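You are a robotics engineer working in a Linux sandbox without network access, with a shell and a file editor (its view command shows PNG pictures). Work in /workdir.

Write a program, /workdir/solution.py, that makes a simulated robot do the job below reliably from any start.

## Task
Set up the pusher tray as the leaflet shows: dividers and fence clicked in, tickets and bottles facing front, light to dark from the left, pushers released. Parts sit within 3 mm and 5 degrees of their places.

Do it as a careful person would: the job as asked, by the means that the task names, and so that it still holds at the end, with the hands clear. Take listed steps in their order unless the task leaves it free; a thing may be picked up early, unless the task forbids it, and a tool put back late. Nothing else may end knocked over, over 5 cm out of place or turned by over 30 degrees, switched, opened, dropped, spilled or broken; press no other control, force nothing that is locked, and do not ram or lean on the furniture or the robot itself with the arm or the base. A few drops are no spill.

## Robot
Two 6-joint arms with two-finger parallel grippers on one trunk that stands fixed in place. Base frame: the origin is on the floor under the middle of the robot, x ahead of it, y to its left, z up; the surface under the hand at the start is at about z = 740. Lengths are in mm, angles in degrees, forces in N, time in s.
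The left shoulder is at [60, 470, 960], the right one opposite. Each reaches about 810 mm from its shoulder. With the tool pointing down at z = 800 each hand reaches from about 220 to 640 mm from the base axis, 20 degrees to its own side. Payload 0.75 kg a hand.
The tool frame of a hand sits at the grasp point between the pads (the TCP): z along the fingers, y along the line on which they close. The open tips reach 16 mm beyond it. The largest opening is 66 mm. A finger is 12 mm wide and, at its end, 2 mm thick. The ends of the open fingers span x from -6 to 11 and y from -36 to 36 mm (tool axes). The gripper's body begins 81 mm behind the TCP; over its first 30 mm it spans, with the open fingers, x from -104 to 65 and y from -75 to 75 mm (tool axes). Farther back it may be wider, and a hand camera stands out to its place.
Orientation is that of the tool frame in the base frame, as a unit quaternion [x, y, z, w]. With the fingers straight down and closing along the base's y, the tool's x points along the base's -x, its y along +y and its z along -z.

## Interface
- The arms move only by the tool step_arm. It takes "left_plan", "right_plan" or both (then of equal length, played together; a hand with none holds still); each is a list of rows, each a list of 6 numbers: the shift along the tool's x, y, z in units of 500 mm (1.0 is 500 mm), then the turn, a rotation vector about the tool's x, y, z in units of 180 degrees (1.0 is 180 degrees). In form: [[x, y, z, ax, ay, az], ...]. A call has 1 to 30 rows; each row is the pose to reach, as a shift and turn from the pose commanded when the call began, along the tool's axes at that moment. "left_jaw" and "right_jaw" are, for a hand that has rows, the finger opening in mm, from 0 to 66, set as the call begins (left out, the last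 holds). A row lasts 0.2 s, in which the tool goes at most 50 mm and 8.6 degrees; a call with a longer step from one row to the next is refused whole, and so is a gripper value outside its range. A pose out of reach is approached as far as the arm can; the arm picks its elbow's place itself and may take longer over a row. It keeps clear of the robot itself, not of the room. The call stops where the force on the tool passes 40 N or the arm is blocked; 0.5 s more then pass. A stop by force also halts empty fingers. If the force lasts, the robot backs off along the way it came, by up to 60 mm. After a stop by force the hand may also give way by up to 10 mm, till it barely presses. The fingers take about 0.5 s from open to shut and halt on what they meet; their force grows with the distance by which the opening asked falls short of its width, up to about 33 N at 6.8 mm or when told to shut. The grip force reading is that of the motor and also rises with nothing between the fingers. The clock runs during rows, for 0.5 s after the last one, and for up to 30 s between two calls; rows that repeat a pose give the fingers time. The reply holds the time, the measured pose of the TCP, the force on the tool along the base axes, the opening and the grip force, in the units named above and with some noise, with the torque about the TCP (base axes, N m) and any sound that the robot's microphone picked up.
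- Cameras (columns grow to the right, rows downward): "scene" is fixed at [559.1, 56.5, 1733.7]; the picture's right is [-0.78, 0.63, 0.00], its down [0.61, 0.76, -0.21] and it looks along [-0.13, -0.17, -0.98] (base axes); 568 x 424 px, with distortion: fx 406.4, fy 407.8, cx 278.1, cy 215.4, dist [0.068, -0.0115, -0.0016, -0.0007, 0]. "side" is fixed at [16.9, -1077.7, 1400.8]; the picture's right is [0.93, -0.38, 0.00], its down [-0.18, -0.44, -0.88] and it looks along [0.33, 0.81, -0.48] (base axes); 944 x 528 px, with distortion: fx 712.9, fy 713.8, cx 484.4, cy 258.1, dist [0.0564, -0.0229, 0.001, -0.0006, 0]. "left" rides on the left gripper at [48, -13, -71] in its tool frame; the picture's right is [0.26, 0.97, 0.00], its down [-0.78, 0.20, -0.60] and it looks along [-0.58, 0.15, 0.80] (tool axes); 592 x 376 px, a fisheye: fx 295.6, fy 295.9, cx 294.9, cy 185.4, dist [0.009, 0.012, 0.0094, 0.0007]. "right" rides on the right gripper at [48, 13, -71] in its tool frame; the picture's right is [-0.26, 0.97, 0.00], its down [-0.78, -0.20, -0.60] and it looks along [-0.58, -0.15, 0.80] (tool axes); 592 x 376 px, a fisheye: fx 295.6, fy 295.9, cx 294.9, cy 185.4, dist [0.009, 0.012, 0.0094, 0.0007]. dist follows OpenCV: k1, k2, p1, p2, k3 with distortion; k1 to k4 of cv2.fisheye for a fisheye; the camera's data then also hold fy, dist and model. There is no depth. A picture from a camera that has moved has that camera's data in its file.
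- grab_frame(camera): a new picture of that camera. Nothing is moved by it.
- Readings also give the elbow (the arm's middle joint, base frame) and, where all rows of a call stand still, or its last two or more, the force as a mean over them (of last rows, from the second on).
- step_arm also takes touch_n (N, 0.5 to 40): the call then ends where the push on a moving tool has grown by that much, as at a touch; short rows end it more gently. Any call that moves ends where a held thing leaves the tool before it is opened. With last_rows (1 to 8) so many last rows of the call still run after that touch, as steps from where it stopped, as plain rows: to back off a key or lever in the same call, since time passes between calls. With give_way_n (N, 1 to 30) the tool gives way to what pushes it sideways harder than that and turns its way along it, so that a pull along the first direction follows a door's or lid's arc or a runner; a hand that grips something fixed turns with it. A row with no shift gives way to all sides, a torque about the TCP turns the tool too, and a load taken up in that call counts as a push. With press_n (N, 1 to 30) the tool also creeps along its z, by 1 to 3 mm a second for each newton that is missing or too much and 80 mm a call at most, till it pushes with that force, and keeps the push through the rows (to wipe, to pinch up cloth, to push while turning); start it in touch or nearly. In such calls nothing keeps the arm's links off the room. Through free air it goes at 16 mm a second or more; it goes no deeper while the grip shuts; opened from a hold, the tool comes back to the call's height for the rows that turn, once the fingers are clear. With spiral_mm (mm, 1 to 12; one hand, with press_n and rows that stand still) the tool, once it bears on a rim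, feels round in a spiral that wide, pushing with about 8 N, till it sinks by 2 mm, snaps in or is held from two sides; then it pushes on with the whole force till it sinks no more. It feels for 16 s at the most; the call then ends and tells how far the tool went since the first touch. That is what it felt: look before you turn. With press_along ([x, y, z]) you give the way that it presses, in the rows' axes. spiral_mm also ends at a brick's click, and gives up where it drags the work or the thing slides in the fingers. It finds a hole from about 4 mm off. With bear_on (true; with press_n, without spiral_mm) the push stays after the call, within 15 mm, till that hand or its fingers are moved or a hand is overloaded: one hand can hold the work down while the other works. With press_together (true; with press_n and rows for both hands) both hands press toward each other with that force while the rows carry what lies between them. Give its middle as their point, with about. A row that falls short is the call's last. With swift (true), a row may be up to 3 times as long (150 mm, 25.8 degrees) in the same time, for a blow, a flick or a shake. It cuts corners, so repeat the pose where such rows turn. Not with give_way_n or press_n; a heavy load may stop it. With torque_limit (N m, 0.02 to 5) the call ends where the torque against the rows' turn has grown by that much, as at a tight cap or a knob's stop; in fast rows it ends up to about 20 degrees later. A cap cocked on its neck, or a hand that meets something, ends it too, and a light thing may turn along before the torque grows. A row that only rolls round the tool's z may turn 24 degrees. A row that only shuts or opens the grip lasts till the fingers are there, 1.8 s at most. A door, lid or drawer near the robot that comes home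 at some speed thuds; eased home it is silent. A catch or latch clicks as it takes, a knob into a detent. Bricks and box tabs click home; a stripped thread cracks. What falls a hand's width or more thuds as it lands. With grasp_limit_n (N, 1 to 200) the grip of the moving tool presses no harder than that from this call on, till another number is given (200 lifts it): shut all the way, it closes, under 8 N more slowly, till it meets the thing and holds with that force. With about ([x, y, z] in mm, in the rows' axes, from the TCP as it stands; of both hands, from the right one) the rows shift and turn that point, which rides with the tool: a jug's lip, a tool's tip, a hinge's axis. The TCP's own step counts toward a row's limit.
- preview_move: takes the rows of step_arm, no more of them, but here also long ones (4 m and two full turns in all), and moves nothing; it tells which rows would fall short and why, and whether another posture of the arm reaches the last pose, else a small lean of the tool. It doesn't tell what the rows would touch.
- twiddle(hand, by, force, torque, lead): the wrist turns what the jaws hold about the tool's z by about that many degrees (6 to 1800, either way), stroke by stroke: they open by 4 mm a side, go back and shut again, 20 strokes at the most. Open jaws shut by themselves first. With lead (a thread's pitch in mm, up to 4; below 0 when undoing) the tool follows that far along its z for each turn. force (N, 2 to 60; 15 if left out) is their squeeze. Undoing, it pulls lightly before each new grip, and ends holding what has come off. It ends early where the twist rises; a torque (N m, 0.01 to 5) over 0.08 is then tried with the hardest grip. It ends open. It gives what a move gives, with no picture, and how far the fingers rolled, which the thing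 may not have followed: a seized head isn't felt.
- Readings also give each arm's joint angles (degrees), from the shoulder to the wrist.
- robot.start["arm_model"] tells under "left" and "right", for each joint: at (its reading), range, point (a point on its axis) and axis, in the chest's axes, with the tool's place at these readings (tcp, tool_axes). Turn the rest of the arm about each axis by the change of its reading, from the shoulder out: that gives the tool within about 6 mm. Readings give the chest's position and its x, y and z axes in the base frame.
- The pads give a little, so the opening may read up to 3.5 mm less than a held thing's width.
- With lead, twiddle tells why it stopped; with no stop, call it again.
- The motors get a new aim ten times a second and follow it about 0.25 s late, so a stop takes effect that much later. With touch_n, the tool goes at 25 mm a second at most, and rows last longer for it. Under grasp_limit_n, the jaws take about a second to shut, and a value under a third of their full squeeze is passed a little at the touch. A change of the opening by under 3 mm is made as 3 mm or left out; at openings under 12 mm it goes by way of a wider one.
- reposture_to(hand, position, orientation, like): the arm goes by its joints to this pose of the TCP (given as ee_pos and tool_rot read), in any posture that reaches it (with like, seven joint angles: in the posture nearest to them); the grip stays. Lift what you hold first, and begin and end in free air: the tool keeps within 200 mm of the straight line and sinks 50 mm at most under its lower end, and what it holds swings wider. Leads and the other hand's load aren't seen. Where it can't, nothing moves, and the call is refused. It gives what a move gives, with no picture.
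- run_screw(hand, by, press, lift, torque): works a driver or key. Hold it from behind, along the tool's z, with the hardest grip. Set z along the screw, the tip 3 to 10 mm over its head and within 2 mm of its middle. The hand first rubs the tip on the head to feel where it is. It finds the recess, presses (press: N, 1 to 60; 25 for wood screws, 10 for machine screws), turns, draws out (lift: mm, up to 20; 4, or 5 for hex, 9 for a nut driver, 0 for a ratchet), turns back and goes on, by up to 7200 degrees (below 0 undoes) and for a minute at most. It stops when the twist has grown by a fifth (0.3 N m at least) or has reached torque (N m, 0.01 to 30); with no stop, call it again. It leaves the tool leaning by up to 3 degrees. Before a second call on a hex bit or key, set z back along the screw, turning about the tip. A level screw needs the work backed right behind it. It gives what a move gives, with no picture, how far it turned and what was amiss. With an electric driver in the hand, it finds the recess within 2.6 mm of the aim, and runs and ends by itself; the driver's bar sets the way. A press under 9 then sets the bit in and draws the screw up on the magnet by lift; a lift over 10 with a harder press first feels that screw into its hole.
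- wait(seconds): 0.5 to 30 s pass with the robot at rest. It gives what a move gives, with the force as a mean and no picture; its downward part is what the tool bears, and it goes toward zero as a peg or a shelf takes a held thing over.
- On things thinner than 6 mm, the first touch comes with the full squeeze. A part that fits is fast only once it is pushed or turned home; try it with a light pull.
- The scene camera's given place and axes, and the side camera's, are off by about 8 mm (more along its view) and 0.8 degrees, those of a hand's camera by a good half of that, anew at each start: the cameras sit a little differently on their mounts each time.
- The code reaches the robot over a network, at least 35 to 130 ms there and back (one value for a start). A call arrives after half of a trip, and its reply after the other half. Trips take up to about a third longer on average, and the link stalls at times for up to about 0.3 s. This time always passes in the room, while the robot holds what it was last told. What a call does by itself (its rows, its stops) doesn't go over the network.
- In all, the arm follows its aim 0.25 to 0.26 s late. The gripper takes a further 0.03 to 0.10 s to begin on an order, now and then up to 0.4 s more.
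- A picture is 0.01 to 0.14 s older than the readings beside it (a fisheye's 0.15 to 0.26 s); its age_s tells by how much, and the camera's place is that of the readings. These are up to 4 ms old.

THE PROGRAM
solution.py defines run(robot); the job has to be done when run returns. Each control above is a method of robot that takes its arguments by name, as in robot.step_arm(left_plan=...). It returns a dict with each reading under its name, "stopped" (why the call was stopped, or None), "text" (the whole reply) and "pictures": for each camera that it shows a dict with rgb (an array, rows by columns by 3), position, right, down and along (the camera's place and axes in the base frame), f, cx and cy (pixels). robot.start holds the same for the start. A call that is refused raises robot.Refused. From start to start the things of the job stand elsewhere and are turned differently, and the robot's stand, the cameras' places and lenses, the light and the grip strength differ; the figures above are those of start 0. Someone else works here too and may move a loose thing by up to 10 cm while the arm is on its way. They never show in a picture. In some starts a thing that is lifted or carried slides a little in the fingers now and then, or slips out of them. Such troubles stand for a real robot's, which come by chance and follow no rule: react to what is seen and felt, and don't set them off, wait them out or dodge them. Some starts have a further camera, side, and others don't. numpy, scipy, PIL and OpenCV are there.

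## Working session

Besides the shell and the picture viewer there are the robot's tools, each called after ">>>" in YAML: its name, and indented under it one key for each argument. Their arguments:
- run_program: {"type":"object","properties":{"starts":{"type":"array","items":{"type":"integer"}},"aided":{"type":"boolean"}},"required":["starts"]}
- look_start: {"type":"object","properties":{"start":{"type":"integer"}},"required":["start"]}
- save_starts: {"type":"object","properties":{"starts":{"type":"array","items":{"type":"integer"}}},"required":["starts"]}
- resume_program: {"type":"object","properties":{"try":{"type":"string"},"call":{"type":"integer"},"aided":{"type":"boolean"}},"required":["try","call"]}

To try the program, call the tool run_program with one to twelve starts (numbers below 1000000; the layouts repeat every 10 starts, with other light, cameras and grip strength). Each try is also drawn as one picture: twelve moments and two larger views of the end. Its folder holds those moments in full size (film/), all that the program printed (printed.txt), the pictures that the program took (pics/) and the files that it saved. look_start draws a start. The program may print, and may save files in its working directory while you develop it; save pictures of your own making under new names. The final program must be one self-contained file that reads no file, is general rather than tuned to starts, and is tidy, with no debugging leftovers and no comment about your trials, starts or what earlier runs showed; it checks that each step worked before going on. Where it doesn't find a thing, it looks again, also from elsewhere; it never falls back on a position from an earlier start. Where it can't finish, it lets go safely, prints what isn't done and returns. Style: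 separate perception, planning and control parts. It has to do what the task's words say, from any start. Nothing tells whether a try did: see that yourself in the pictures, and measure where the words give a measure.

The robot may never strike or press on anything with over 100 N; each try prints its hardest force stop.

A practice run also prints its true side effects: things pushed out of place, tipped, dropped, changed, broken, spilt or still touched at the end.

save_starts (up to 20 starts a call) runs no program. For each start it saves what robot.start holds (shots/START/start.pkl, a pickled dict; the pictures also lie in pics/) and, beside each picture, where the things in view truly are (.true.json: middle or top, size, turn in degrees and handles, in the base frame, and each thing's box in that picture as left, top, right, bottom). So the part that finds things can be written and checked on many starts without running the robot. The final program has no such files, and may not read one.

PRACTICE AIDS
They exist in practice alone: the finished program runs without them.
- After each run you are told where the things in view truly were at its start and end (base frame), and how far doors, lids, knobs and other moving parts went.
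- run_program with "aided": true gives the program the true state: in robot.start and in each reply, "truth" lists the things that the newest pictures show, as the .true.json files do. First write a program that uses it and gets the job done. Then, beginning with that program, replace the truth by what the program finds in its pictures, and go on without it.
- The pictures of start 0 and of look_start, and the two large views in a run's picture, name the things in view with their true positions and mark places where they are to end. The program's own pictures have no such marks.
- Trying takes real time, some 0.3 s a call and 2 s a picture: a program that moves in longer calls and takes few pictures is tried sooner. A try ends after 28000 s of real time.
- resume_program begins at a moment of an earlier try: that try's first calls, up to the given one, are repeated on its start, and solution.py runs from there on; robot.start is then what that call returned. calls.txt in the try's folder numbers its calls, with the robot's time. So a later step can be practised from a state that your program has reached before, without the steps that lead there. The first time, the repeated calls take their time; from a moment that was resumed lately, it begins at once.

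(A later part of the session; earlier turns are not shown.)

```bash
cd /workdir && cat src/g_plan.py
```

```text
# ======================================================================================
# Planning: places in the tray, grasps and routes
# ======================================================================================

class Slot:
    """A place in the tray's frame. A part is lowered into it from the height `rim`, `behind` mm behind it."""

    def __init__(self, name, shape, place, shade=None, rim=TRAY_TOP, behind=0.0):
        self.name, self.shape, self.place, self.shade, self.rim, self.behind = name, shape, place, shade, rim, behind

    def hover(self, over=8.0):
        """Shift from the place to where the part hangs before it is lowered."""
        return shift(self.behind, 0, self.rim + over - self.place[2, 3])


GROOVE_FLOOR, TICKET_FLOOR = 12.0, 6.0
ROWS = (-61.0, -33.0, -5.0)
DIVIDER_SLOTS = [Slot("divider %d" % (i + 1), DIVIDER, shift(17, y, GROOVE_FLOOR))
                 for i, y in enumerate((78, 26, -26, -78))]
FENCE_SLOT = Slot("fence", FENCE, flat_pose(-77.3, 0, GROOVE_FLOOR, -90))
TICKET_SLOTS = [Slot(shade + " ticket", TICKET, flat_pose(-99.3, lane, TICKET_FLOOR, -90), shade)
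                for shade, lane in zip(SHADES, LANES)]
BOTTLE_SLOTS = [Slot("%s bottle %d" % (shade, i + 1), BOTTLE, shift(row, lane, TRAY_TOP), shade, 50.0, 14.0)
                for i, row in enumerate(ROWS) for shade, lane in zip(SHADES, LANES)]
# In the leaflet's order. The dividers go in from the right, so that the left grooves can serve for a change of hands.
SLOTS = DIVIDER_SLOTS[::-1] + [FENCE_SLOT] + TICKET_SLOTS[::-1] + BOTTLE_SLOTS
STOPOVERS = DIVIDER_SLOTS + TICKET_SLOTS + [Slot("lane", BOTTLE, shift(42, lane, TRAY_TOP), rim=50.0) for lane in LANES]

# Height of the grasp point on each kind, and the opening of the fingers that leaves it free.
GRASP_HEIGHT = {DIVIDER: 36.0, FENCE: 45.0, TICKET: 45.0, BOTTLE: 93.0}
JAW = {DIVIDER: 16.0, FENCE: 16.0, TICKET: 10.0, BOTTLE: 34.0}
WIDE = 66.0
OVER_ALL = TABLE + 145      # from here up, the tool clears whatever stands on the table
BODY_POINTS = np.concatenate([hull_points(box_corners(*box), 14.0) for box in (
    ((-36, -75, -111), (36, 75, -81)), ((36, -26, -92), (66, 26, -65)), ((-125, -45, -150), (-30, 45, -105)))])
FINGER_POINTS = np.concatenate([hull_points(hull, 5.0) for hull in FINGER_HULLS])


def gripper_points(opening):
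    """Points on the fingers, the gripper's body, its camera and its bracket, in the tool's frame."""
    return np.concatenate([BODY_POINTS] + [finger_points(FINGER_POINTS, opening, side) for side in (1, -1)])


def extent(hand, opening=None):
    """Points on a hand's gripper and on what it holds."""
    points = gripper_points(max(hand.opening, opening or 0))
    return np.concatenate([points, carry(inverse(hand.grasp), hand.load.shape.skin)]) if hand.load else points


def clearance(points, solids, enough=30.0):
    """The least distance of points from boxes, or less than zero if they are inside one."""
    least, first, last = enough, points.min(axis=0), points.max(axis=0)
    for frame, low, high in solids:
        middle, half = carry(frame, (low + high) / 2), np.abs(frame[:3, :3]) @ (high - low) / 2
        if np.maximum(first - middle - half, middle - half - last).max() < least:
            local = (points - frame[:3, 3]) @ frame[:3, :3]
            beyond = np.maximum(low - local, local - high)
            deepest = np.maximum(np.maximum(beyond[:, 0], beyond[:, 1]), beyond[:, 2])
            near = deepest < least
            if near.any():
                least = min(least, (np.linalg.norm(np.maximum(beyond[near], 0), axis=1) + np.minimum(deepest[near], 0)).min())
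    return least


def leg_clearance(hand, first, last, points, solids):
    """The clearance of points in the tool's frame on a hand's straight way between two poses."""
    start, end = (hand.posture(tool, -25.0) for tool in (first, last))
    if start is None or end is None:
        return -np.inf
    count = 2 + int(norm((last - first)[:3, 3]) / 12 + np.abs(end - start).max() / 6)
    return clearance(np.concatenate([carry(tool, points) for _, tool in hand.way(start, end, count)] +
                                    [carry(first, points)]), solids)


def heading_of(tool):
    """The way that the camera looks out from under the gripper."""
    return np.degrees(np.arctan2(-tool[0, 1], tool[1, 1]))


def pitch_of(tool):
    return np.degrees(np.arctan2(-tool[2, 0], -tool[2, 2]))


class Grasp:
    """A pose of the tool in a thing's frame, with a cost and the opening that leaves the thing free."""

    def __init__(self, cost, tool, jaw, on_cap=False):
        self.cost, self.tool, self.jaw, self.on_cap = cost, tool, jaw, on_cap

    def squared(self, tool):
        """The grasp that a pose of the tool becomes as the shutting fingers draw the thing into their middle."""
        closing = unit(tool[:3, 1] * (1, 1, 0)) if self.on_cap else self.tool[:3, 1]
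        rotation = turn(np.degrees(np.cross(tool[:3, 1], closing))) @ tool[:3, :3]
        middle = np.zeros(3) if self.on_cap else self.tool[:3, 3]
        return pose(tool[:3, 3] - closing * (closing @ (tool[:3, 3] - middle)), rotation)


def top_grasps(shape):
    """Grasps of a thing that stands."""
    height, jaw = GRASP_HEIGHT[shape], JAW[shape]
    for pitch in range(0, 50, 5):
        cost = (pitch / 30) ** 2
        if shape is BOTTLE:
            for heading in range(-180, 180, 10):
                yield Grasp(cost + (heading / 25) ** 2, pointing(0, 0, height, heading, pitch), jaw, True)
        else:
            for heading in (0, 180):
                for along in (0,) if shape is TICKET else (0, -10, -20, -30, 10, 20):
                    yield Grasp(cost + (along / 12) ** 2, spin(z=heading) @ pointing(along, 0, height, 0, pitch), jaw)


def slanted_grasps(shape):
    """Grasps of a bottle that lies: by its body, or by its cap."""
    back = shift(-2.7, 0, -10)
    for pitch in (*range(-135, -20, 15), *range(30, 140, 15)) if shape is BOTTLE else ():
        cost = ((abs(pitch) - 50) / 25) ** 2
        for heading, half in zip((0, 90, 180, 270), 2 * BOTTLE_HALF[::-1]):
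            for height in (48, 36):
                yield Grasp(cost + (48 - height) / 12, pointing(0, 0, height, heading, pitch) @ back, 2 * half + 12)
        for heading in range(0, 360, 15):
            yield Grasp(cost + 4, pointing(0, 0, 78, heading, pitch) @ back, JAW[BOTTLE], True)


def strain(hand, tool):
    """A cost that grows as the arm nears its full stretch or the hand turns back on it; None beyond that."""
    toward = tool[:3, 3] - hand.links.shoulder
    twist = abs(wrap(heading_of(tool) - np.degrees(np.arctan2(toward[1], toward[0]))))
    stretch = hand.links.stretch(shift(z=35) @ tool)
    if twist > 140 or stretch > LONGEST_STRETCH + 10:
        return None
    return (max(stretch - 540, 0) / 25) ** 2 + (twist / 110) ** 4


def crowding(room):
    """A cost for the room that is left round the gripper."""
    return (max(8 - room, 0) / 5) ** 2 + 20 * (room < 1)


def staleness(thing, hand, grasp):
    """A cost for trying again what has failed."""
    return 2.5 * sum(hand is other and norm(as_six(inverse(grasp.tool) @ tool)) < 9 for other, tool in thing.tried)


class Transfer:
    """A hand takes a thing by a grasp to a place in the tray's frame: in a slot, or else on the table."""

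    def __init__(self, cost, hand, thing, grasp, slot, place):
        self.cost, self.hand, self.thing, self.grasp, self.slot, self.place = cost, hand, thing, grasp, slot, place


def direct_transfer(hands, scene, thing, start, slot):
    """The best way for one hand to take a standing thing from a pose to a slot, or None."""
    places = [slot.place] + [slot.place @ spin(z=180)] * (thing.shape in (DIVIDER, FENCE))
    options = []
    for hand, place, grasp in itertools.product(hands, places, top_grasps(thing.shape)):
        strains = [strain(hand, end @ grasp.tool) for end in (start, scene.tray @ place)]
        if None not in strains:
            options.append(Transfer(grasp.cost + sum(strains) + staleness(thing, hand, grasp), hand, thing, grasp, slot, place))
    solids, points, best = scene.solids(thing), gripper_points(JAW[thing.shape]), None
    for option in sorted(options, key=lambda each: each.cost):
        if best and option.cost > best.cost:
            break
        tool = option.grasp.tool
        ends = [start @ tool, scene.tray @ option.place @ tool]
        if option.hand.reaches(*ends, shift(z=35) @ ends[0], scene.tray @ slot.hover(20) @ option.place @ tool):
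            option.cost += sum(crowding(clearance(carry(end, points), solids)) for end in ends)
            best = option if best is None or option.cost < best.cost else best
    return best


def access(hand, place, grasp, solids):
    """The cost of coming down to a thing's grasp, or None if the hand can't."""
    tool = place @ grasp.tool
    cost = strain(hand, tool)
    if cost is None or not hand.reaches(tool, shift(z=40) @ tool):
        return None
    points = carry(tool, gripper_points(grasp.jaw))
    room = clearance(np.concatenate([points + (0, 0, rise) for rise in (0, 20, 40, 70)]), solids)
    return cost + crowding(room) + (hand.posture(tool)[3] / 60) ** 2 if room > 1 else None


def table_transfers(hands, scene, thing, start, rest):
    """Ways to take a lying thing from a pose to a free spot of the table, where it rests as given; best first."""
    solids, takes = scene.solids(thing), []
    for hand, grasp in itertools.product(hands, slanted_grasps(thing.shape)):
        tool = start @ grasp.tool
        if abs(tool[2, 1]) < 0.3 and tool[2, 2] < -0.45 and (rest @ grasp.tool)[2, 2] < 0.01:
            cost = access(hand, start, grasp, solids)
            if cost is not None:
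                takes.append((grasp.cost + cost + (tool[2, 1] / 0.15) ** 2 + staleness(thing, hand, grasp), hand, grasp))
    takes.sort(key=lambda take: take[0])
    spots = [shift(*spot, TABLE) for spot in scene.spots]
    options = []
    for spot, yaw in itertools.product(spots, range(0, 360, 20)):
        place = spot @ spin(z=yaw) @ rest
        if clearance(carry(place, thing.shape.skin), solids[1:]) > 25:
            way = norm(turn_vector(inverse(start) @ place)) / 90 + norm((spot - scene.tray)[:2, 3]) / 100
            options += [(cost + way, hand, grasp, place) for cost, hand, grasp in takes[:10]]
    ready = []
    for cost, hand, grasp, place in sorted(options, key=lambda option: option[0]):
        while ready and ready[0].cost < cost:
            yield ready.pop(0)
        last = access(hand, place, grasp, solids)
        if last is not None:
            ready.append(Transfer(cost + last, hand, thing, grasp, None, inverse(scene.tray) @ place))
            ready.sort(key=lambda each: each.cost)
    yield from ready


def plan_righting(hands, scene, thing):
    """The next move that stands a fallen thing up: at once, or after laying it where it is easier to grasp."""
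    def standing_up(start):
        return next(table_transfers(hands, scene, thing, start, thing.shape.rests[0]), None)

    best = standing_up(thing.pose)
    if best is None or best.cost > 11:
        side = max((rest @ spin(z=flip) for rest in thing.shape.rests[1:] for flip in (0, 180)),
                   key=lambda rest: rest[2, :3] @ thing.pose[2, :3])
        tried = []
        for first in table_transfers(hands, scene, thing, thing.pose, side):
            place = scene.tray @ first.place
            if all(norm(turn_vector(inverse(place) @ other)) > 30 for other in tried):
                tried.append(place)
                second = standing_up(place)
                if second and second.cost < (best.cost - 3 if best else 11):
                    return first
    return best


def plan_transfer(hands, scene, thing, slot):
    """The next move that brings a thing to a slot: there at once, or to where it can be grasped anew."""
    best = direct_transfer(hands, scene, thing, thing.pose, slot)
    taken = [slot] + [other.slot for other in scene.things]
    for stop in STOPOVERS if best is None or best.cost > 10 else ():
        if stop.shape is thing.shape and stop not in taken and norm((scene.tray @ stop.place - thing.pose)[:2, 3]) > 9:
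            first = direct_transfer(hands, scene, thing, thing.pose, stop)
            second = first and direct_transfer(hands, scene, thing, scene.tray @ stop.place, slot)
            if second:
                first.cost += second.cost + 6
                best = first if best is None or first.cost < best.cost else best
    return best


def open_slots(scene):
    """The empty slots of the leaflet's present step; a lane is filled from the front."""
    empty = [slot for slot in SLOTS if all(thing.slot is not slot for thing in scene.things)]
    step = [slot for slot in empty if slot.shape is empty[0].shape]
    return [slot for i, slot in enumerate(step)
            if slot.shape is not BOTTLE or all(other.shade != slot.shade for other in step[:i])]


def choose_transfer(hands, scene):
    """The next move toward an open slot, and that slot. Near things go first, and those that have fallen last."""
    slots = open_slots(scene)
    for slot in slots:
        goal = scene.tray @ slot.place
        options = [plan_transfer(hands, scene, thing, slot) for thing in scene.loose(slot.shape)
                   if thing.shade == slot.shade and thing.stands]
        if any(options):
            return min(filter(None, options), key=lambda each: each.cost + norm((each.thing.pose - goal)[:2, 3]) / 25), slot
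    options = [plan_righting(hands, scene, thing) for thing in scene.loose(slots[0].shape) if not thing.stands]
    if not any(options):
        raise Trouble("no hand can bring a part to the place of the " + slots[0].name)
    return min(filter(None, options), key=lambda each: each.cost), None


def pusher_grasp(x, lane, pitch, lean):
    """Pose of the tool in the tray's frame that holds a pusher by its side edges, with its face at x."""
    return shift(x + PUSHER_THICK / 2, lane, TRAY_TOP + PUSHER_TOP - 6) @ spin(x=lean) @ \
        pointing(0, 0, 0, 0, pitch) @ shift(-2.7, 0, -10)


def pusher_jaw(lean):
    """The opening of the fingers that leaves a pusher free."""
    return 2 * PUSHER_HALF + 7 + 0.2 * abs(lean)


def plan_release(hands, scene, lane):
    """Hand, lean, first pitch, and last place and pitch, to lead a pusher as near to its bottles as can be."""
    solids, options = scene.solids(without=lane), []
    for hand, size in itertools.product(hands, range(0, 30, 5)):
        lean = -hand.sign * size

        def room(x, pitch, spare):
            tool = scene.tray @ pusher_grasp(x, lane, pitch, lean)
            if not hand.reaches(tool, shift(z=20) @ tool):
                return -np.inf
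            return clearance(carry(tool, gripper_points(pusher_jaw(lean) + spare)), solids)

        first = next((pitch for pitch in range(-5, 45, 5) if room(PUSHER_PARKED, pitch, 0) > -np.inf), None)
        if first is not None:
            x, last = next(((x, pitch) for x in range(16, 62, 3) for pitch in range(first, -15, -5)
                            if room(x, pitch, 0) > 2.5), (62, first))
            cost = x / 8 + (size / 14) ** 2 + ((first - last) / 15) ** 2 + crowding(room(PUSHER_PARKED, first, 4))
            options.append((cost, hand, lean, first, x, last))
    if not options:
        raise Trouble("no hand reaches a pusher")
    return min(options, key=lambda option: option[0])[1:]


def within_reach(hand, goal):
    """The goal itself, or the nearest pose on the way to the shoulder that the hand reaches."""
    inward = unit((hand.links.shoulder - goal[:3, 3]) * (1, 1, 0))
    for step in range(0, 300, 4):
        near = shift(*(step * inward)) @ goal
        if hand.reaches(near, margin=2.0):
            return near
    raise Trouble("the %s hand cannot get near %s" % (hand.side, np.round(goal[:3, 3])))


def at_height(tool, height):
    return shift(z=height - tool[2, 3]) @ tool


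def standoff(hand, tool, points, solids, up=75.0):
    """A clear pose behind and over the given one, from which the camera shows what lies under that."""
    back = turn((0, 0, heading_of(tool))) @ (-35 - 2 * pitch_of(tool), 0, 0)
    for rise in np.arange(up, 260, 12):
        post = within_reach(hand, shift(*back[:2], rise) @ tool)
        if clearance(carry(post, points), solids) > 16:
            break
    return post


def plan_route(hand, start, end, points, solids, room=14.0):
    """Poses that lead to the end: straight, with that much room, or else up, across and down."""
    if leg_clearance(hand, start, end, points, solids) > room:
        return [end]
    lowest = min(start[2, 3], end[2, 3])
    for height in np.arange(lowest, lowest + 300, 10):
        corners = [within_reach(hand, at_height(tool, height)) if height > tool[2, 3] + 1 else tool
                   for tool in (start, end)]
        if leg_clearance(hand, *corners, points, solids) > 13:
            return [corner for corner in corners if corner is not start and corner is not end] + [end]
    raise Trouble("the %s hand has no clear way" % hand.side)


def parking(hand):
    return pointing(330, hand.sign * 400, 1060)


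# The middle and the half size of the part of the table that each hand looks after.
HALVES = {"left": (np.array([440.0, 190.0]), (230, 220)), "right": (np.array([440.0, -270.0]), (230, 220))}


def survey_poses(hand, variant):
    """Poses from which a hand's camera shows its half of the table; each variant looks from elsewhere."""
    y = 190 if hand.side == "left" else -300
    poses = [pointing(200, y, 950), pointing(290, y, 1020, 0, -10), pointing(390, y, 1040, 0, -10),
             pointing(490, y, 1020), pointing(360, y + hand.sign * 130, 1000, -90 * hand.sign)]
    ahead, inward, rise, roll = ((0, 0, 0, 0), (25, 60, 10, 20), (10, -50, -20, -20), (40, 110, -30, 0))[variant % 4]
    return [within_reach(hand, shift(ahead, -hand.sign * inward, rise) @ each @ spin(z=roll)) for each in poses]


def aimed(hand, target, bearing, slant, distance, roll=0.0):
    """Pose of the tool whose camera looks at a point from a distance, with the point clear of the fingers."""
    return pointing(*target, bearing, slant) @ spin(z=roll) @ shift(z=-distance) @ spin(y=20) @ pose(-hand.mount[:3, 3])


def plan_reading(hands, scene, thing):
    """A hand, and a pose from which it sees the front or the back of a thing squarely; None if there is none."""
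    label, solids, screens, options = LABELS[thing.shape], scene.solids(), scene.screens(thing), []
    for hand, flip, aside, slant, distance in itertools.product(hands, (0, 180), (0, -30, 30, -55, 55), (30, 40, 50),
                                                                (160, 220)):
        place = thing.pose @ spin(z=flip)
        spots, inward = carry(place, label.spots.reshape(-1, 3)), -place[:3, :3] @ label.normal
        tool = aimed(hand, spots.mean(axis=0), np.degrees(np.arctan2(inward[1], inward[0])) + aside, slant, distance)
        eye, cost = (tool @ hand.mount)[:3, 3], strain(hand, tool)
        if cost is not None and label.squareness(place, eye) > 0.4 and not hidden_by(screens, eye, spots).any():
            options.append((cost + distance / 100 - 5 * label.squareness(place, eye), hand, tool))
    return next(((hand, tool) for _, hand, tool in sorted(options, key=lambda option: option[0])
                 if hand.reaches(tool, margin=5.0) and clearance(carry(tool, gripper_points(WIDE)), solids) > 18), None)


def overview_poses(hand, target, count):
    """Poses that show a point from postures as unlike as can be, in a handy order."""
    toward = target - hand.links.shoulder
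    ahead = np.degrees(np.arctan2(toward[1], toward[0]))
    tools, postures = [], []
    for bearing, slant, distance, roll in itertools.product(range(-40, 41, 20), (8, 25, 42), (230, 290),
                                                            range(-70, 71, 35)):
        tool = aimed(hand, target, ahead + bearing, slant, distance, roll)
        if tool[2, 3] > OVER_ALL and tool[0, 3] < 520 and tool[2, 2] < -0.8 and tool[0, 2] > -0.25:
            angles = hand.posture(tool, 15.0)
            if angles is not None and angles[4] > 30:
                tools.append(tool)
                postures.append(angles * (2, 1, 1, 1, 1, 0.6))
    if not tools:
        return []
    apart = np.linalg.norm(np.array(postures)[:, None] - np.array(postures), axis=2)
    chosen = [int(apart.sum(axis=1).argmin())]
    while len(chosen) < min(count, len(tools)):
        chosen.append(int(apart[:, chosen].min(axis=1).argmax()))
    order = [chosen.pop(0)]
    while chosen:
        order.append(chosen.pop(int(apart[order[-1], chosen].argmin())))
    return [tools[i] for i in order]
```

```bash
cd /workdir && cat src/e_things.py src/f_scene.py
```

```text
# ======================================================================================
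# Perception: the shapes of the things
# ======================================================================================

TABLE = 740.0
UP, DOWN = (0, 0, 1), (0, 0, -1)


class Shape:
    """A kind of thing, in a frame at the middle of its underside: its edges and the boxes that it fills.

    The first `clear` boxes are see-through. `coarse` is the spacing of edge points in a search,
    `slides` tells for some of the six axes by how much a fit can stick wrongly, and `falls` holds
    the turns that lay the thing on a side.
    """

    def __init__(self, name, layers, boxes, coarse, slides, clear=0, falls=()):
        self.name, self.layers, self.coarse, self.clear = name, layers, coarse, clear
        self.slides = [sense * size * np.eye(6)[axis] for axis in slides for size in slides[axis] for sense in (1, -1)]
        self.boxes = [(np.array(low, float), np.array(high, float)) for low, high in boxes]
        self.low = np.min([low for low, _ in self.boxes], axis=0)
        self.high = np.max([high for _, high in self.boxes], axis=0)
        self.middle = (self.low + self.high) / 2
        self.skin = np.concatenate([hull_points(box_corners(low, high), max(6.0, norm(high - low) / 30))
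                                    for low, high in self.boxes])
        self.rests = [np.eye(4)] + [self.resting(fall) for fall in falls]

    def resting(self, place):
        """The pose, turned like the given one, in which the thing rests with its middle over the origin."""
        return shift(*-carry(place, self.middle)[:2], -carry(place, self.skin)[:, 2].min()) @ place

    def solids(self, frame):
        return [(frame, low, high) for low, high in self.boxes]

    def screens(self, frame):
        return self.solids(frame)[self.clear:]


# The tray's x runs from its front to its back, its y to the left.
TRAY_HALF, TRAY_TOP = (108.8, 91.8), 18.0
LANES, PACKED = (52.0, 0.0, -52.0), (-63.0, -37.0, -11.0)
PUSHER_PARKED, PUSHER_THICK, PUSHER_HALF, PUSHER_TOP = 74.2, 3.0, 14.9, 53.8


def pusher_shape(x=0.0, y=0.0, z=0.0):
    """A pusher's plate and the spring behind it; the frame lies at the foot of the plate's face."""
    at = np.array([x, y, z])
    low, high = at + (0, -PUSHER_HALF, 0), at + (PUSHER_THICK, PUSHER_HALF, PUSHER_TOP)
    boxes = [(low - (1, 1, 0), high + 1), (low - (0, 1, 0), at + (20, PUSHER_HALF + 1, 12))]
    edges = Edges("grey", box_outline(low + (0, 0, 5), high, -1, skip=[DOWN]), 2.0)
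    return Shape("pusher", [edges], boxes, 10.0, {0: (4,)})


def tray_shape(parked):
    """The tray, with the pushers of the given lanes drawn back."""
    (length, width), top = TRAY_HALF, TRAY_TOP
    edges = box_outline((-length, -width, 0), (length, width, top))
    edges.append(((-length, 5 - width, top), (-length, width - 5, top), (-1, 0, -1), [(-1, 0, 0)]))
    boxes = []
    for lane in LANES:
        for side in (1, -1):
            edges.append(((-63.8, lane + 4 * side, top), (71.2, lane + 4 * side, top), (0, -side, 0), [UP]))
        edges += 2 * [((-64.8, lane - 3, top), (-64.8, lane + 3, top), (1, 0, 0), [UP])]
    for lane in parked:
        pusher = pusher_shape(PUSHER_PARKED, lane, top)
        edges += pusher.layers[0].listed
        boxes += pusher.boxes
    return Shape("tray", [Edges("grey", edges, 4.0, boxes)], boxes + [((-length, -width, 0), (length, width, top))],
                 30.0, {0: (12, 24, 36)})


# Dividers, the fence and tickets are flat: their x runs along them.
FOOT_HALF, FOOT_TOP = 4.85, 5.5


def rail_shape(name, length, top, rim_low=None):
    """A clear blade on a white foot; with `rim_low`, it has a red rim from there up."""
    foot = (-length / 2, -FOOT_HALF, 0), (length / 2, FOOT_HALF, FOOT_TOP)
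    sides = top_outline(foot[0][:2], foot[1][:2], FOOT_TOP)
    rim = (-length / 2, -1.3, rim_low or top - 1), (length / 2, 1.3, top)
    layers = [Edges("pale", sides[0::2], 5.0, [rim]), Edges("pale", 3 * sides[1::2], 3.0, [rim])]
    if rim_low:
        layers.append(Edges("red", box_outline(*rim, -1), 4.0))
    else:
        layers.append(Edges("pale", top_outline(rim[0][:2], rim[1][:2], top), 8.0))
    return Shape(name, layers, [((-length / 2, -1.3, 0), rim[1]), foot, rim], 20.0, {0: (7, 14), 1: (3,)}, clear=1)


TICKET_HALF, TICKET_TOP, LABEL_TOP = (20.9, 1.7), 41.0, 27.5
RACK_PLACES, RACK_FLOOR = (-70.0, 0.0, 70.0), 5.0
RACK_BOX = np.array([-101.0, -20.0, -RACK_FLOOR]), np.array([101.0, 20.0, 12.0])


def ticket_shape(name, places):
    """Coloured plates in a row, each with a white label on the face that looks along -y."""
    (length, half), outline, labels = TICKET_HALF, [], []
    for x in places:
        outline += box_outline((x - length, -half, LABEL_TOP), (x + length, half, TICKET_TOP), -1, skip=[DOWN])
        labels.append(((x + 3 - length, -half, LABEL_TOP), (x + length - 3, -half, LABEL_TOP), UP, [(0, -1, 0)]))
    boxes = [((x - length, -half, 0), (x + length, half, TICKET_TOP)) for x in places]
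    return Shape(name, [Edges("warm or pale", outline, 2.0), Edges("warm", labels, 3.0)], boxes, 12.0,
                 {0: (3,), 1: (2, 4), 4: (16,)})


# A bottle's front looks along its -x.
BOTTLE_HALF, BOTTLE_SHOULDER = (12.3, 22.1), 60.5
CAP_RADIUS, CAP_BOTTOM, CAP_TOP = 10.8, 63.0, 92.5


def bottle_shape():
    body = (-BOTTLE_HALF[0], -BOTTLE_HALF[1], 0), (BOTTLE_HALF[0], BOTTLE_HALF[1], BOTTLE_SHOULDER)
    cap = (-CAP_RADIUS, -CAP_RADIUS, BOTTLE_SHOULDER), (CAP_RADIUS, CAP_RADIUS, CAP_TOP)
    layers = [Edges("warm", box_outline(*body, -1), 3.0, [cap]),
              Edges("pale", cylinder_outline(CAP_RADIUS, CAP_BOTTOM, CAP_TOP), 3.0)]
    return Shape("bottle", layers, [body, cap], 20.0, {0: (4,), 5: (10, 22)},
                 falls=[spin(y=90), spin(y=90) @ spin(z=90)])


# The leaflet's board leans back on its easel; its x runs up the board from the middle of its lower edge.
BOARD_LEAN = shift(z=4) @ spin(y=-61)
BOARD = Shape("leaflet", [Edges("pale", top_outline((0, -210), (300, 210), 0), 12.0)],
              [((0, -210, -150), (300, 210, 0))], 25.0, {})
TRAY, PUSHER, BOTTLE = tray_shape(LANES), pusher_shape(), bottle_shape()
TICKET, RACK = ticket_shape("ticket", [0.0]), ticket_shape("row of tickets", RACK_PLACES)
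DIVIDER, FENCE = rail_shape("divider", 160.0, 38.0), rail_shape("fence", 158.0, 48.5, 44.5)


# ======================================================================================
# Perception: finding and measuring things
# ======================================================================================

def locate(views, shape, guess, spread, boxes=(), reach=8, about=None):
    """Fit a thing's pose in the room to pictures.

    `spread` is the doubt of the guess along and about the thing's own axes, or those of the frame `about`.
    """
    pivot = guess if about is None else about
    own = inverse(pivot) @ guess
    boxes = [(inverse(guess) @ frame, low, high) for frame, low, high in boxes]
    parts = [(view, edges, lambda x, placed=inverse(view.pose) @ pivot: placed @ nudge(x) @ own, boxes)
             for view in views for edges in shape.layers]
    reaches = [value for value in (20, 16, 12, 8, 5, 3) if value <= reach] + [2, 2]
    best = first = fit_edges(parts, spread, None, reaches)
    for slide in shape.slides if about is None else ():
        if best.share < 0.93 and (np.abs(first.x + slide) < 4 * np.array(spread))[slide != 0].all():
            fit = fit_edges(parts, spread, first.x + slide, reaches[-5:])
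            best = fit if fit.share > best.share + 0.01 else best
    best.pose = pivot @ nudge(best.x) @ own
    return best


def likely_places(views, shape, frame, half, yaws, most, step=3.0, blur=1.8, taken=(), rest=None):
    """The best supported poses of a thing about a frame, with their support, best first.

    Its middle keeps clear of the boxes that are `taken`.
    """
    rest = shape.rests[0] if rest is None else rest
    sweeps = [sweep(view, shape, rest, frame, half, yaws, step, blur) for view in views]
    xs, ys = sweeps[0][:2]
    support, count = (sum(each[i] for each in sweeps) for i in (2, 3))
    score = support / (count + 0.3 * count.max() / len(views) + 1)
    best, turned = score.max(axis=0), score.argmax(axis=0)
    grid = carry(frame, np.stack(np.meshgrid(xs, ys, [10], indexing="ij"), -1)[:, :, 0])

    def strike_out(boxes):
        for place, low, high in boxes:
            local = carry(inverse(place), grid)
            best[((local > low - 9) & (local < high + 9)).all(axis=-1)] = -1

    strike_out(taken)
    places = []
    for _ in range(most):
        i, j = np.unravel_index(best.argmax(), best.shape)
        places.append((frame @ flat_pose(xs[i], ys[j], 0, yaws[turned[i, j]]) @ rest, float(best[i, j])))
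        strike_out([(places[-1][0], shape.low, shape.high)])
    return places


ARM_ERROR_SPREAD = np.r_[2, 1.2, 1.2, 3.5, 3.5, 3, 3, 3, 1.2, 1.2, 3, 0.3, 0.3, 0.3, 2, 2, 2, 0.3, 0.3, 0.3]


def calibrate_arms(hands, sightings, tray):
    """Errors of the arms, and the tray's place, from sightings (hand, joint angles, tray in the tool's frame)."""
    count = len(ARM_ERROR_SPREAD)
    spread = np.r_[np.tile(ARM_ERROR_SPREAD, len(hands)), 30, 30, 10]
    noise = np.array([0.7, 0.7, 0.7, 0.25, 0.25, 0.25])

    def unpack(x):
        links = {hand: hand.read_links.with_errors(x[i * count:(i + 1) * count]) for i, hand in enumerate(hands)}
        return links, tray @ flat_pose(x[-3], x[-2], 0, x[-1])

    def misses(x):
        links, place = unpack(x)
        back = inverse(place)
        return np.concatenate([as_six(back @ links[hand].forward(angles) @ seen) / noise
                               for hand, angles, seen in sightings])

    x = np.zeros(len(spread))
    for stage in range(4):
        miss, slopes = jacobian(misses, x)
        size = np.repeat((miss.reshape(-1, 6) ** 2).mean(axis=1), 6)
        weight = 1 / (1 + size / 4) if stage > 1 else np.ones(len(miss))
        x -= np.linalg.solve(slopes.T @ (slopes * weight[:, None]) + np.diag(spread ** -2.0),
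                             slopes.T @ (miss * weight) + x / spread ** 2)
    return unpack(x)


# ======================================================================================
# Perception: what is known of the table
# ======================================================================================

SHADES = ("ivory", "tan", "cocoa")
COUNTS = {FENCE: 1, BOTTLE: 9, DIVIDER: 4, RACK: 1}
# For a search: the height of a kind over the table, the step between its yaws, and the least support.
SEARCHES = {FENCE: (0.0, 3, 0.3), BOTTLE: (0.0, 12, 0.26), DIVIDER: (0.0, 3, 0.22), RACK: (RACK_FLOOR, 3, 0.24),
            TICKET: (RACK_FLOOR, 10, 0.26)}
# Points of plain colour, each with the normal of its face.
COLOUR_SPOTS = {
    BOTTLE: np.array([[(x, y, BOTTLE_SHOULDER), UP] for x in (-6, 0, 6) for y in (-17, 17)] +
                     [[(side * x, side * y, z), (side * (x > 6), side * (x < 6), 0)] for side in (1, -1)
                      for x, y in ((12.3, 18), (12.3, -18), (-4, 22.1), (4, 22.1)) for z in (10, 23, 36, 50)], float),
    TICKET: np.array([[(x, y, z), (0, y / 1.7, 1)] for x in (-12, -4, 4, 12)
                      for y, z in ((0, 41), (-1.7, 35), (1.7, 35))], float)}
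TABLE_SOLID = (shift(z=TABLE), np.array([-2000.0, -2000.0, -100.0]), np.array([2000.0, 2000.0, 0.0]))
GONE = 0.22     # with a smaller share of its edges found, a thing is not there


class Label:
    """A white label, which a ticket has on its front and a bottle on its back.

    `spots` holds points on the label and plain points beside it, `normal` is that of their face,
    and `test` tells from the colours of both whether they show a label.
    """

    def __init__(self, spots, normal, test):
        self.spots, self.normal, self.test = np.array(spots, float), np.array(normal, float), test

    def squareness(self, place, eye):
        return unit(carry(inverse(place), eye) - self.spots.mean(axis=(0, 1))) @ self.normal


def warmth(colours):
    red, _, blue = colours.T
    return (red - blue) / (red + blue + 10)


LABELS = {
    TICKET: Label([[(x, -1.7, z) for x in np.linspace(-14, 14, 7) for z in heights]
                   for heights in ((18, 20, 22.5, 25), (31.5, 33, 35, 37))], (0, -1, 0),
                  lambda label, plain: warmth(plain).mean() - warmth(label).mean() > 0.07),
    BOTTLE: Label([[(12.3, y, z) for y in widths for z in np.linspace(11, 21, 7)]
                   for widths in ((-9, -3, 3, 9), (-19, -17.5, 17.5, 19))], (1, 0, 0),
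                  lambda label, plain: np.abs(label - plain.mean(axis=0)).mean() > 0.12 * (plain.mean() + 10))}


def upright(place, height):
    return flat_pose(place[0, 3], place[1, 3], height, yaw_of(place))


def near_views(views, point):
    return [view for view in views if norm(view.pose[:3, 3] - point) < 340]


def tilt_of(place):
    return np.degrees(np.arccos(np.clip(place[2, 2], -1, 1)))


class Thing:
    """A part to be put in.

    `slot` is set once it is in its place. A `lost` one is only known to have been at its pose. It is
    `faced` once its front is known, and `mixed` while it may have been taken for another of its kind.
    """

    def __init__(self, shape, place):
        self.shape, self.pose = shape, place
        self.shade = self.colour = self.slot = None
        self.lost, self.faced, self.mixed = False, shape not in LABELS, False
        self.tried = []         # the hands and grasps that have not brought it to its place

    def __str__(self):
        return self.shape.name if self.shade is None else self.shade + " " + self.shape.name

    middle = property(lambda self: carry(self.pose, self.shape.middle))
    stands = property(lambda self: tilt_of(self.pose) < 30)

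    def lose(self):
        self.lost, self.slot = True, None
        self.faced, self.mixed = self.shape not in LABELS, self.shape in LABELS


class Scene:
    """The tray and the parts, as last seen.

    `fixtures` are the boxes of the easel and the tickets' rack; `spots` are places where parts have stood.
    """

    def __init__(self, tray):
        self.tray, self.things, self.fixtures, self.spots = tray, [], [], []
        self.parked, self.tray_shape = list(LANES), TRAY

    def known(self, without=None):
        return [thing for thing in self.things if not thing.lost and thing is not without]

    def loose(self, shape=None):
        return [thing for thing in self.known() if thing.slot is None and shape in (None, thing.shape)]

    def lost(self):
        return [thing for thing in self.things if thing.lost]

    def solids(self, without=None):
        """All boxes that a hand or its load must not meet, but for those of a thing or of a lane's pusher."""
        tray = tray_shape([lane for lane in self.parked if lane != without]) if without in LANES else self.tray_shape
        return [TABLE_SOLID] + tray.solids(self.tray) + self.fixtures + [
            box for thing in self.known(without) for box in thing.shape.solids(thing.pose)]

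    def screens(self, without=None):
        """All boxes that can hide something."""
        return self.tray_shape.screens(self.tray)[:-1] + [
            box for thing in self.known(without) for box in thing.shape.screens(thing.pose)]

    def in_tray(self, thing):
        return (np.abs(carry(inverse(self.tray), thing.middle)[:2]) < TRAY_HALF).all()

    def note_release(self, lane):
        """A lane's pusher is free, and has packed its bottles against the fence."""
        self.parked.remove(lane)
        self.tray_shape = tray_shape(self.parked)
        places = [(thing, inverse(self.tray) @ thing.pose) for thing in self.known() if thing.shape is BOTTLE]
        row = sorted((each for each in places if abs(each[1][1, 3] - lane) < 20), key=lambda each: each[1][0, 3])
        for (thing, _), x in zip(row, PACKED):
            thing.pose = self.tray @ shift(x, lane, TRAY_TOP)

    # ---------------------------------------------------------------- measuring

    def measure(self, views, thing, spread, reach=8, guess=None):
        """Fit a thing's pose; the spread of a lying thing is taken along and about the room's axes."""
        guess = thing.pose if guess is None else guess
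        about = None if tilt_of(guess) < 30 else pose(carry(guess, thing.shape.middle))
        return locate(views, thing.shape, guess, spread, self.screens(thing), reach, about)

    def measure_tray(self, views, without=None, guess=None, spread=(1.8, 1.8, 1.2, 0.4, 0.4, 0.5)):
        boxes = [box for thing in self.known(without) for box in thing.shape.screens(thing.pose)]
        return locate(views, self.tray_shape, self.tray if guess is None else guess, spread, boxes)

    def is_gone(self, views, thing):
        """Whether pictures from near by show the place of a thing well, and not the thing."""
        views = near_views(views, thing.middle)
        fit = self.measure(views, thing, (3, 3, 1.5, 0.5, 0.5, 3), 5)
        if fit.looked_for < (22 if thing.shape is TICKET else 55) or fit.share > GONE:
            return False
        return thing.shape is not BOTTLE or self.warm_share(views, thing, thing.pose) < 0.4

    def pusher_share(self, views, lane):
        """How well the pictures show a lane's pusher drawn back."""
        boxes = [box for thing in self.known() for box in thing.shape.screens(thing.pose)]
        place = self.measure_tray(views).pose @ shift(PUSHER_PARKED, lane, TRAY_TOP)
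        return locate(views, PUSHER, place, (1.5, 0.7, 0.7, 0.2, 0.2, 0.2), boxes, 3).share

    def colours(self, view, thing, place, spots):
        """The colours at those spots of a thing that a picture shows."""
        pixels = view.pixels(spots, place)
        hidden = hidden_by(self.screens(thing) + thing.shape.screens(place), view.pose[:3, 3], carry(place, spots))
        return sample(view.smooth, pixels)[view.shows(pixels) & ~hidden]

    def plain_colours(self, view, thing, place):
        """The colours that a picture shows of a thing's plain faces that are lit from above."""
        spots, normals = COLOUR_SPOTS[thing.shape].transpose(1, 0, 2)
        return self.colours(view, thing, place, spots[normals @ place[2, :3] > 0.6])

    def warm_share(self, views, thing, place):
        """The share of a thing's plain faces that have the warm colour of one of the shades."""
        warm = [warmth(colour) > 0.04 for view in views for colour in self.plain_colours(view, thing, place)
                if colour.min() < 235]
        return np.mean(warm) if warm else 0.5

    def read(self, views, thing):
        """The red of a thing's plain colour with its blue as a share of that, and whether it is known the
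        right way round; None for what the pictures don't tell."""
        label, values, votes = LABELS[thing.shape], [], []
        for view in views:
            fit = self.measure([view], thing, (2, 2, 1, 0.3, 0.3, 1), 3)
            if fit.share > 0.3:
                values += list(self.plain_colours(view, thing, fit.pose))
                for flipped, place in enumerate((fit.pose, fit.pose @ spin(z=180))):
                    squareness = label.squareness(place, view.pose[:3, 3])
                    colours = [self.colours(view, thing, place, spots) for spots in label.spots]
                    if squareness > 0.35 and min(map(len, colours)) >= 18:
                        votes.append(squareness ** 2 * (1 if label.test(*colours) != flipped else -1))
        colour = np.median([(red, blue / (red + 1)) for red, _, blue in values], axis=0) if values else None
        return colour, sum(votes) > 0 if votes else None

    # ---------------------------------------------------------------- taking stock

    def search(self, views, shape, centre, half, most):
        """Poses at which things of a kind stand that are not known yet, with their support."""
        height, step, least = SEARCHES[shape]
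        places = likely_places(views, shape, shift(*centre, TABLE + height), half, np.arange(-180, 0, step),
                               most, taken=self.solids()[1:])
        return [(upright(locate(views, shape, place, (5, 5, 1, 0.5, 0.5, 4), reach=5).pose, TABLE + height), support)
                for place, support in places if support > least]

    def take_stock(self, sweeps):
        """Find all parts in sets of pictures, each with the middle and half size of what it shows; tells what lacks."""
        views = [view for each, _, _ in sweeps for view in each]
        board, support = likely_places(views, BOARD, shift(620, -50, TABLE), (150, 220), np.arange(-16, 17, 2), 1,
                                       5.0, 3.0, rest=BOARD_LEAN)[0]
        self.things, self.fixtures, lacking = [], BOARD.solids(board) if support > 0.25 else [], []
        for shape, count in COUNTS.items():
            found = [each for views, centre, half in sweeps for each in self.search(views, shape, centre, half, count)]
            kept = []
            for place, _ in sorted(found, key=lambda each: -each[1]):
                if len(kept) < count and all(norm((place - other)[:2, 3]) > 20 for other in kept):
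                    kept.append(place)
            lacking += [shape.name] * (count - len(kept))
            if shape is RACK:
                self.fixtures += [(place, *RACK_BOX) for place in kept]
                shape, kept = TICKET, [place @ shift(x) for place in kept for x in RACK_PLACES]
            self.things += [Thing(shape, place @ spin(z=180 * (shape is BOTTLE and place[0, 0] < 0))) for place in kept]
        for thing in self.things:
            spread = (3, 3, 1, 0.5, 0.5, 8 if thing.shape is BOTTLE else 1.5)
            thing.pose = upright(self.measure(views, thing, spread, 5).pose, thing.pose[2, 3])
        self.spots = [thing.pose[:2, 3] for thing in self.things]
        return lacking

    def sort_shades(self, views):
        """Name the shades: the palest third is ivory, and the brighter half of the rest is tan."""
        for shape in LABELS:
            things = self.loose(shape)
            for thing in things:
                thing.colour, as_known = self.read(views, thing)
                thing.faced = bool(as_known)
            if any(thing.colour is None for thing in things):
                return False
            third = len(things) // 3
            things.sort(key=lambda thing: -thing.colour[0] * thing.colour[1] ** 2)
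            things[third:] = sorted(things[third:], key=lambda thing: -thing.colour[0])
            for rank, thing in enumerate(things):
                thing.shade = SHADES[rank // third]
        return True

    def identify(self, views, thing):
        """Make sure of a thing's front, and of which of the mixed things it is."""
        colour, as_known = self.read(views, thing)
        if as_known is False:
            thing.pose = thing.pose @ spin(z=180)
        if thing.mixed and colour is not None:
            twin = min((other for other in self.things if other.mixed and other.shape is thing.shape),
                       key=lambda other: norm(np.log(other.colour / colour) * (1, 2)))
            thing.shade, thing.colour, twin.shade, twin.colour = twin.shade, twin.colour, thing.shade, thing.colour
        thing.faced, thing.mixed = True, False

    # ---------------------------------------------------------------- after a mishap

    def move_tray(self, place):
        for thing in filter(self.in_tray, self.known()):
            thing.pose = place @ inverse(self.tray) @ thing.pose
        self.tray = place

    def review_tray(self, views):
        """Follow the tray, with what is in it, if it has been moved."""
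        views = near_views(views, self.tray[:3, 3])
        fit = self.measure_tray(views)
        if fit.looked_for > 250 and fit.share < 0.45:
            guess = likely_places(views, self.tray_shape, self.tray, (130, 130), np.arange(-45, 46, 3), 1, 4.0, 3.0)
            other = locate(views, self.tray_shape, guess[0][0], (6, 6, 1, 0.3, 0.3, 3), reach=12)
            fit = other if other.share > fit.share + 0.1 else fit
        if fit.share > 0.4 and np.abs(as_six(inverse(self.tray) @ upright(fit.pose, TABLE))).max() > 3.5:
            self.move_tray(upright(fit.pose, TABLE))

    def review(self, views):
        """Note as lost what the pictures should show and don't. Rails that have clicked in are fast."""
        self.review_tray(views)
        for thing in self.known():
            if (thing.slot is None or thing.shape in LABELS) and self.is_gone(views, thing):
                thing.lose()

    def find_again(self, views, thing, centre, half):
        """Look for a lost thing, standing or lying, on the table and on the tray."""
        shape, (height, step, _) = thing.shape, SEARCHES[thing.shape]
        areas = [(shift(*centre, TABLE), half)]
        if norm(self.tray[:2, 3] - centre) < 140 + norm(half):
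            areas += [(self.tray @ shift(z=floor), TRAY_HALF) for floor in (TRAY_TOP, 50.0)]
        fits = []
        for (frame, size), rest in itertools.product(areas, shape.rests):
            standing = rest is shape.rests[0]
            yaws = np.arange(-180, 0 if standing and shape is not TICKET else 180, step)
            for place, support in likely_places(views, shape, frame @ shift(z=height * standing), size, yaws, 2, 4.0,
                                                2.2, self.solids()[1:], rest):
                if support > 0.1:
                    fits.append(self.measure(views, thing, (5, 5, 4, 5, 5, 6), 12, place))
        fits = [fit for fit in fits if shape is not BOTTLE or self.warm_share(views, thing, fit.pose) > 0.7]
        best = max(fits, key=lambda fit: fit.found / (fit.looked_for + 40), default=None)
        if best and best.found > 0.45 * (best.looked_for + 40):
            place = upright(best.pose, best.pose[2, 3]) if tilt_of(best.pose) < 5 else best.pose
            thing.pose = max(place, place @ spin(z=180), key=lambda each: each[:3, 0] @ thing.pose[:3, 0])
            thing.lost = False
```

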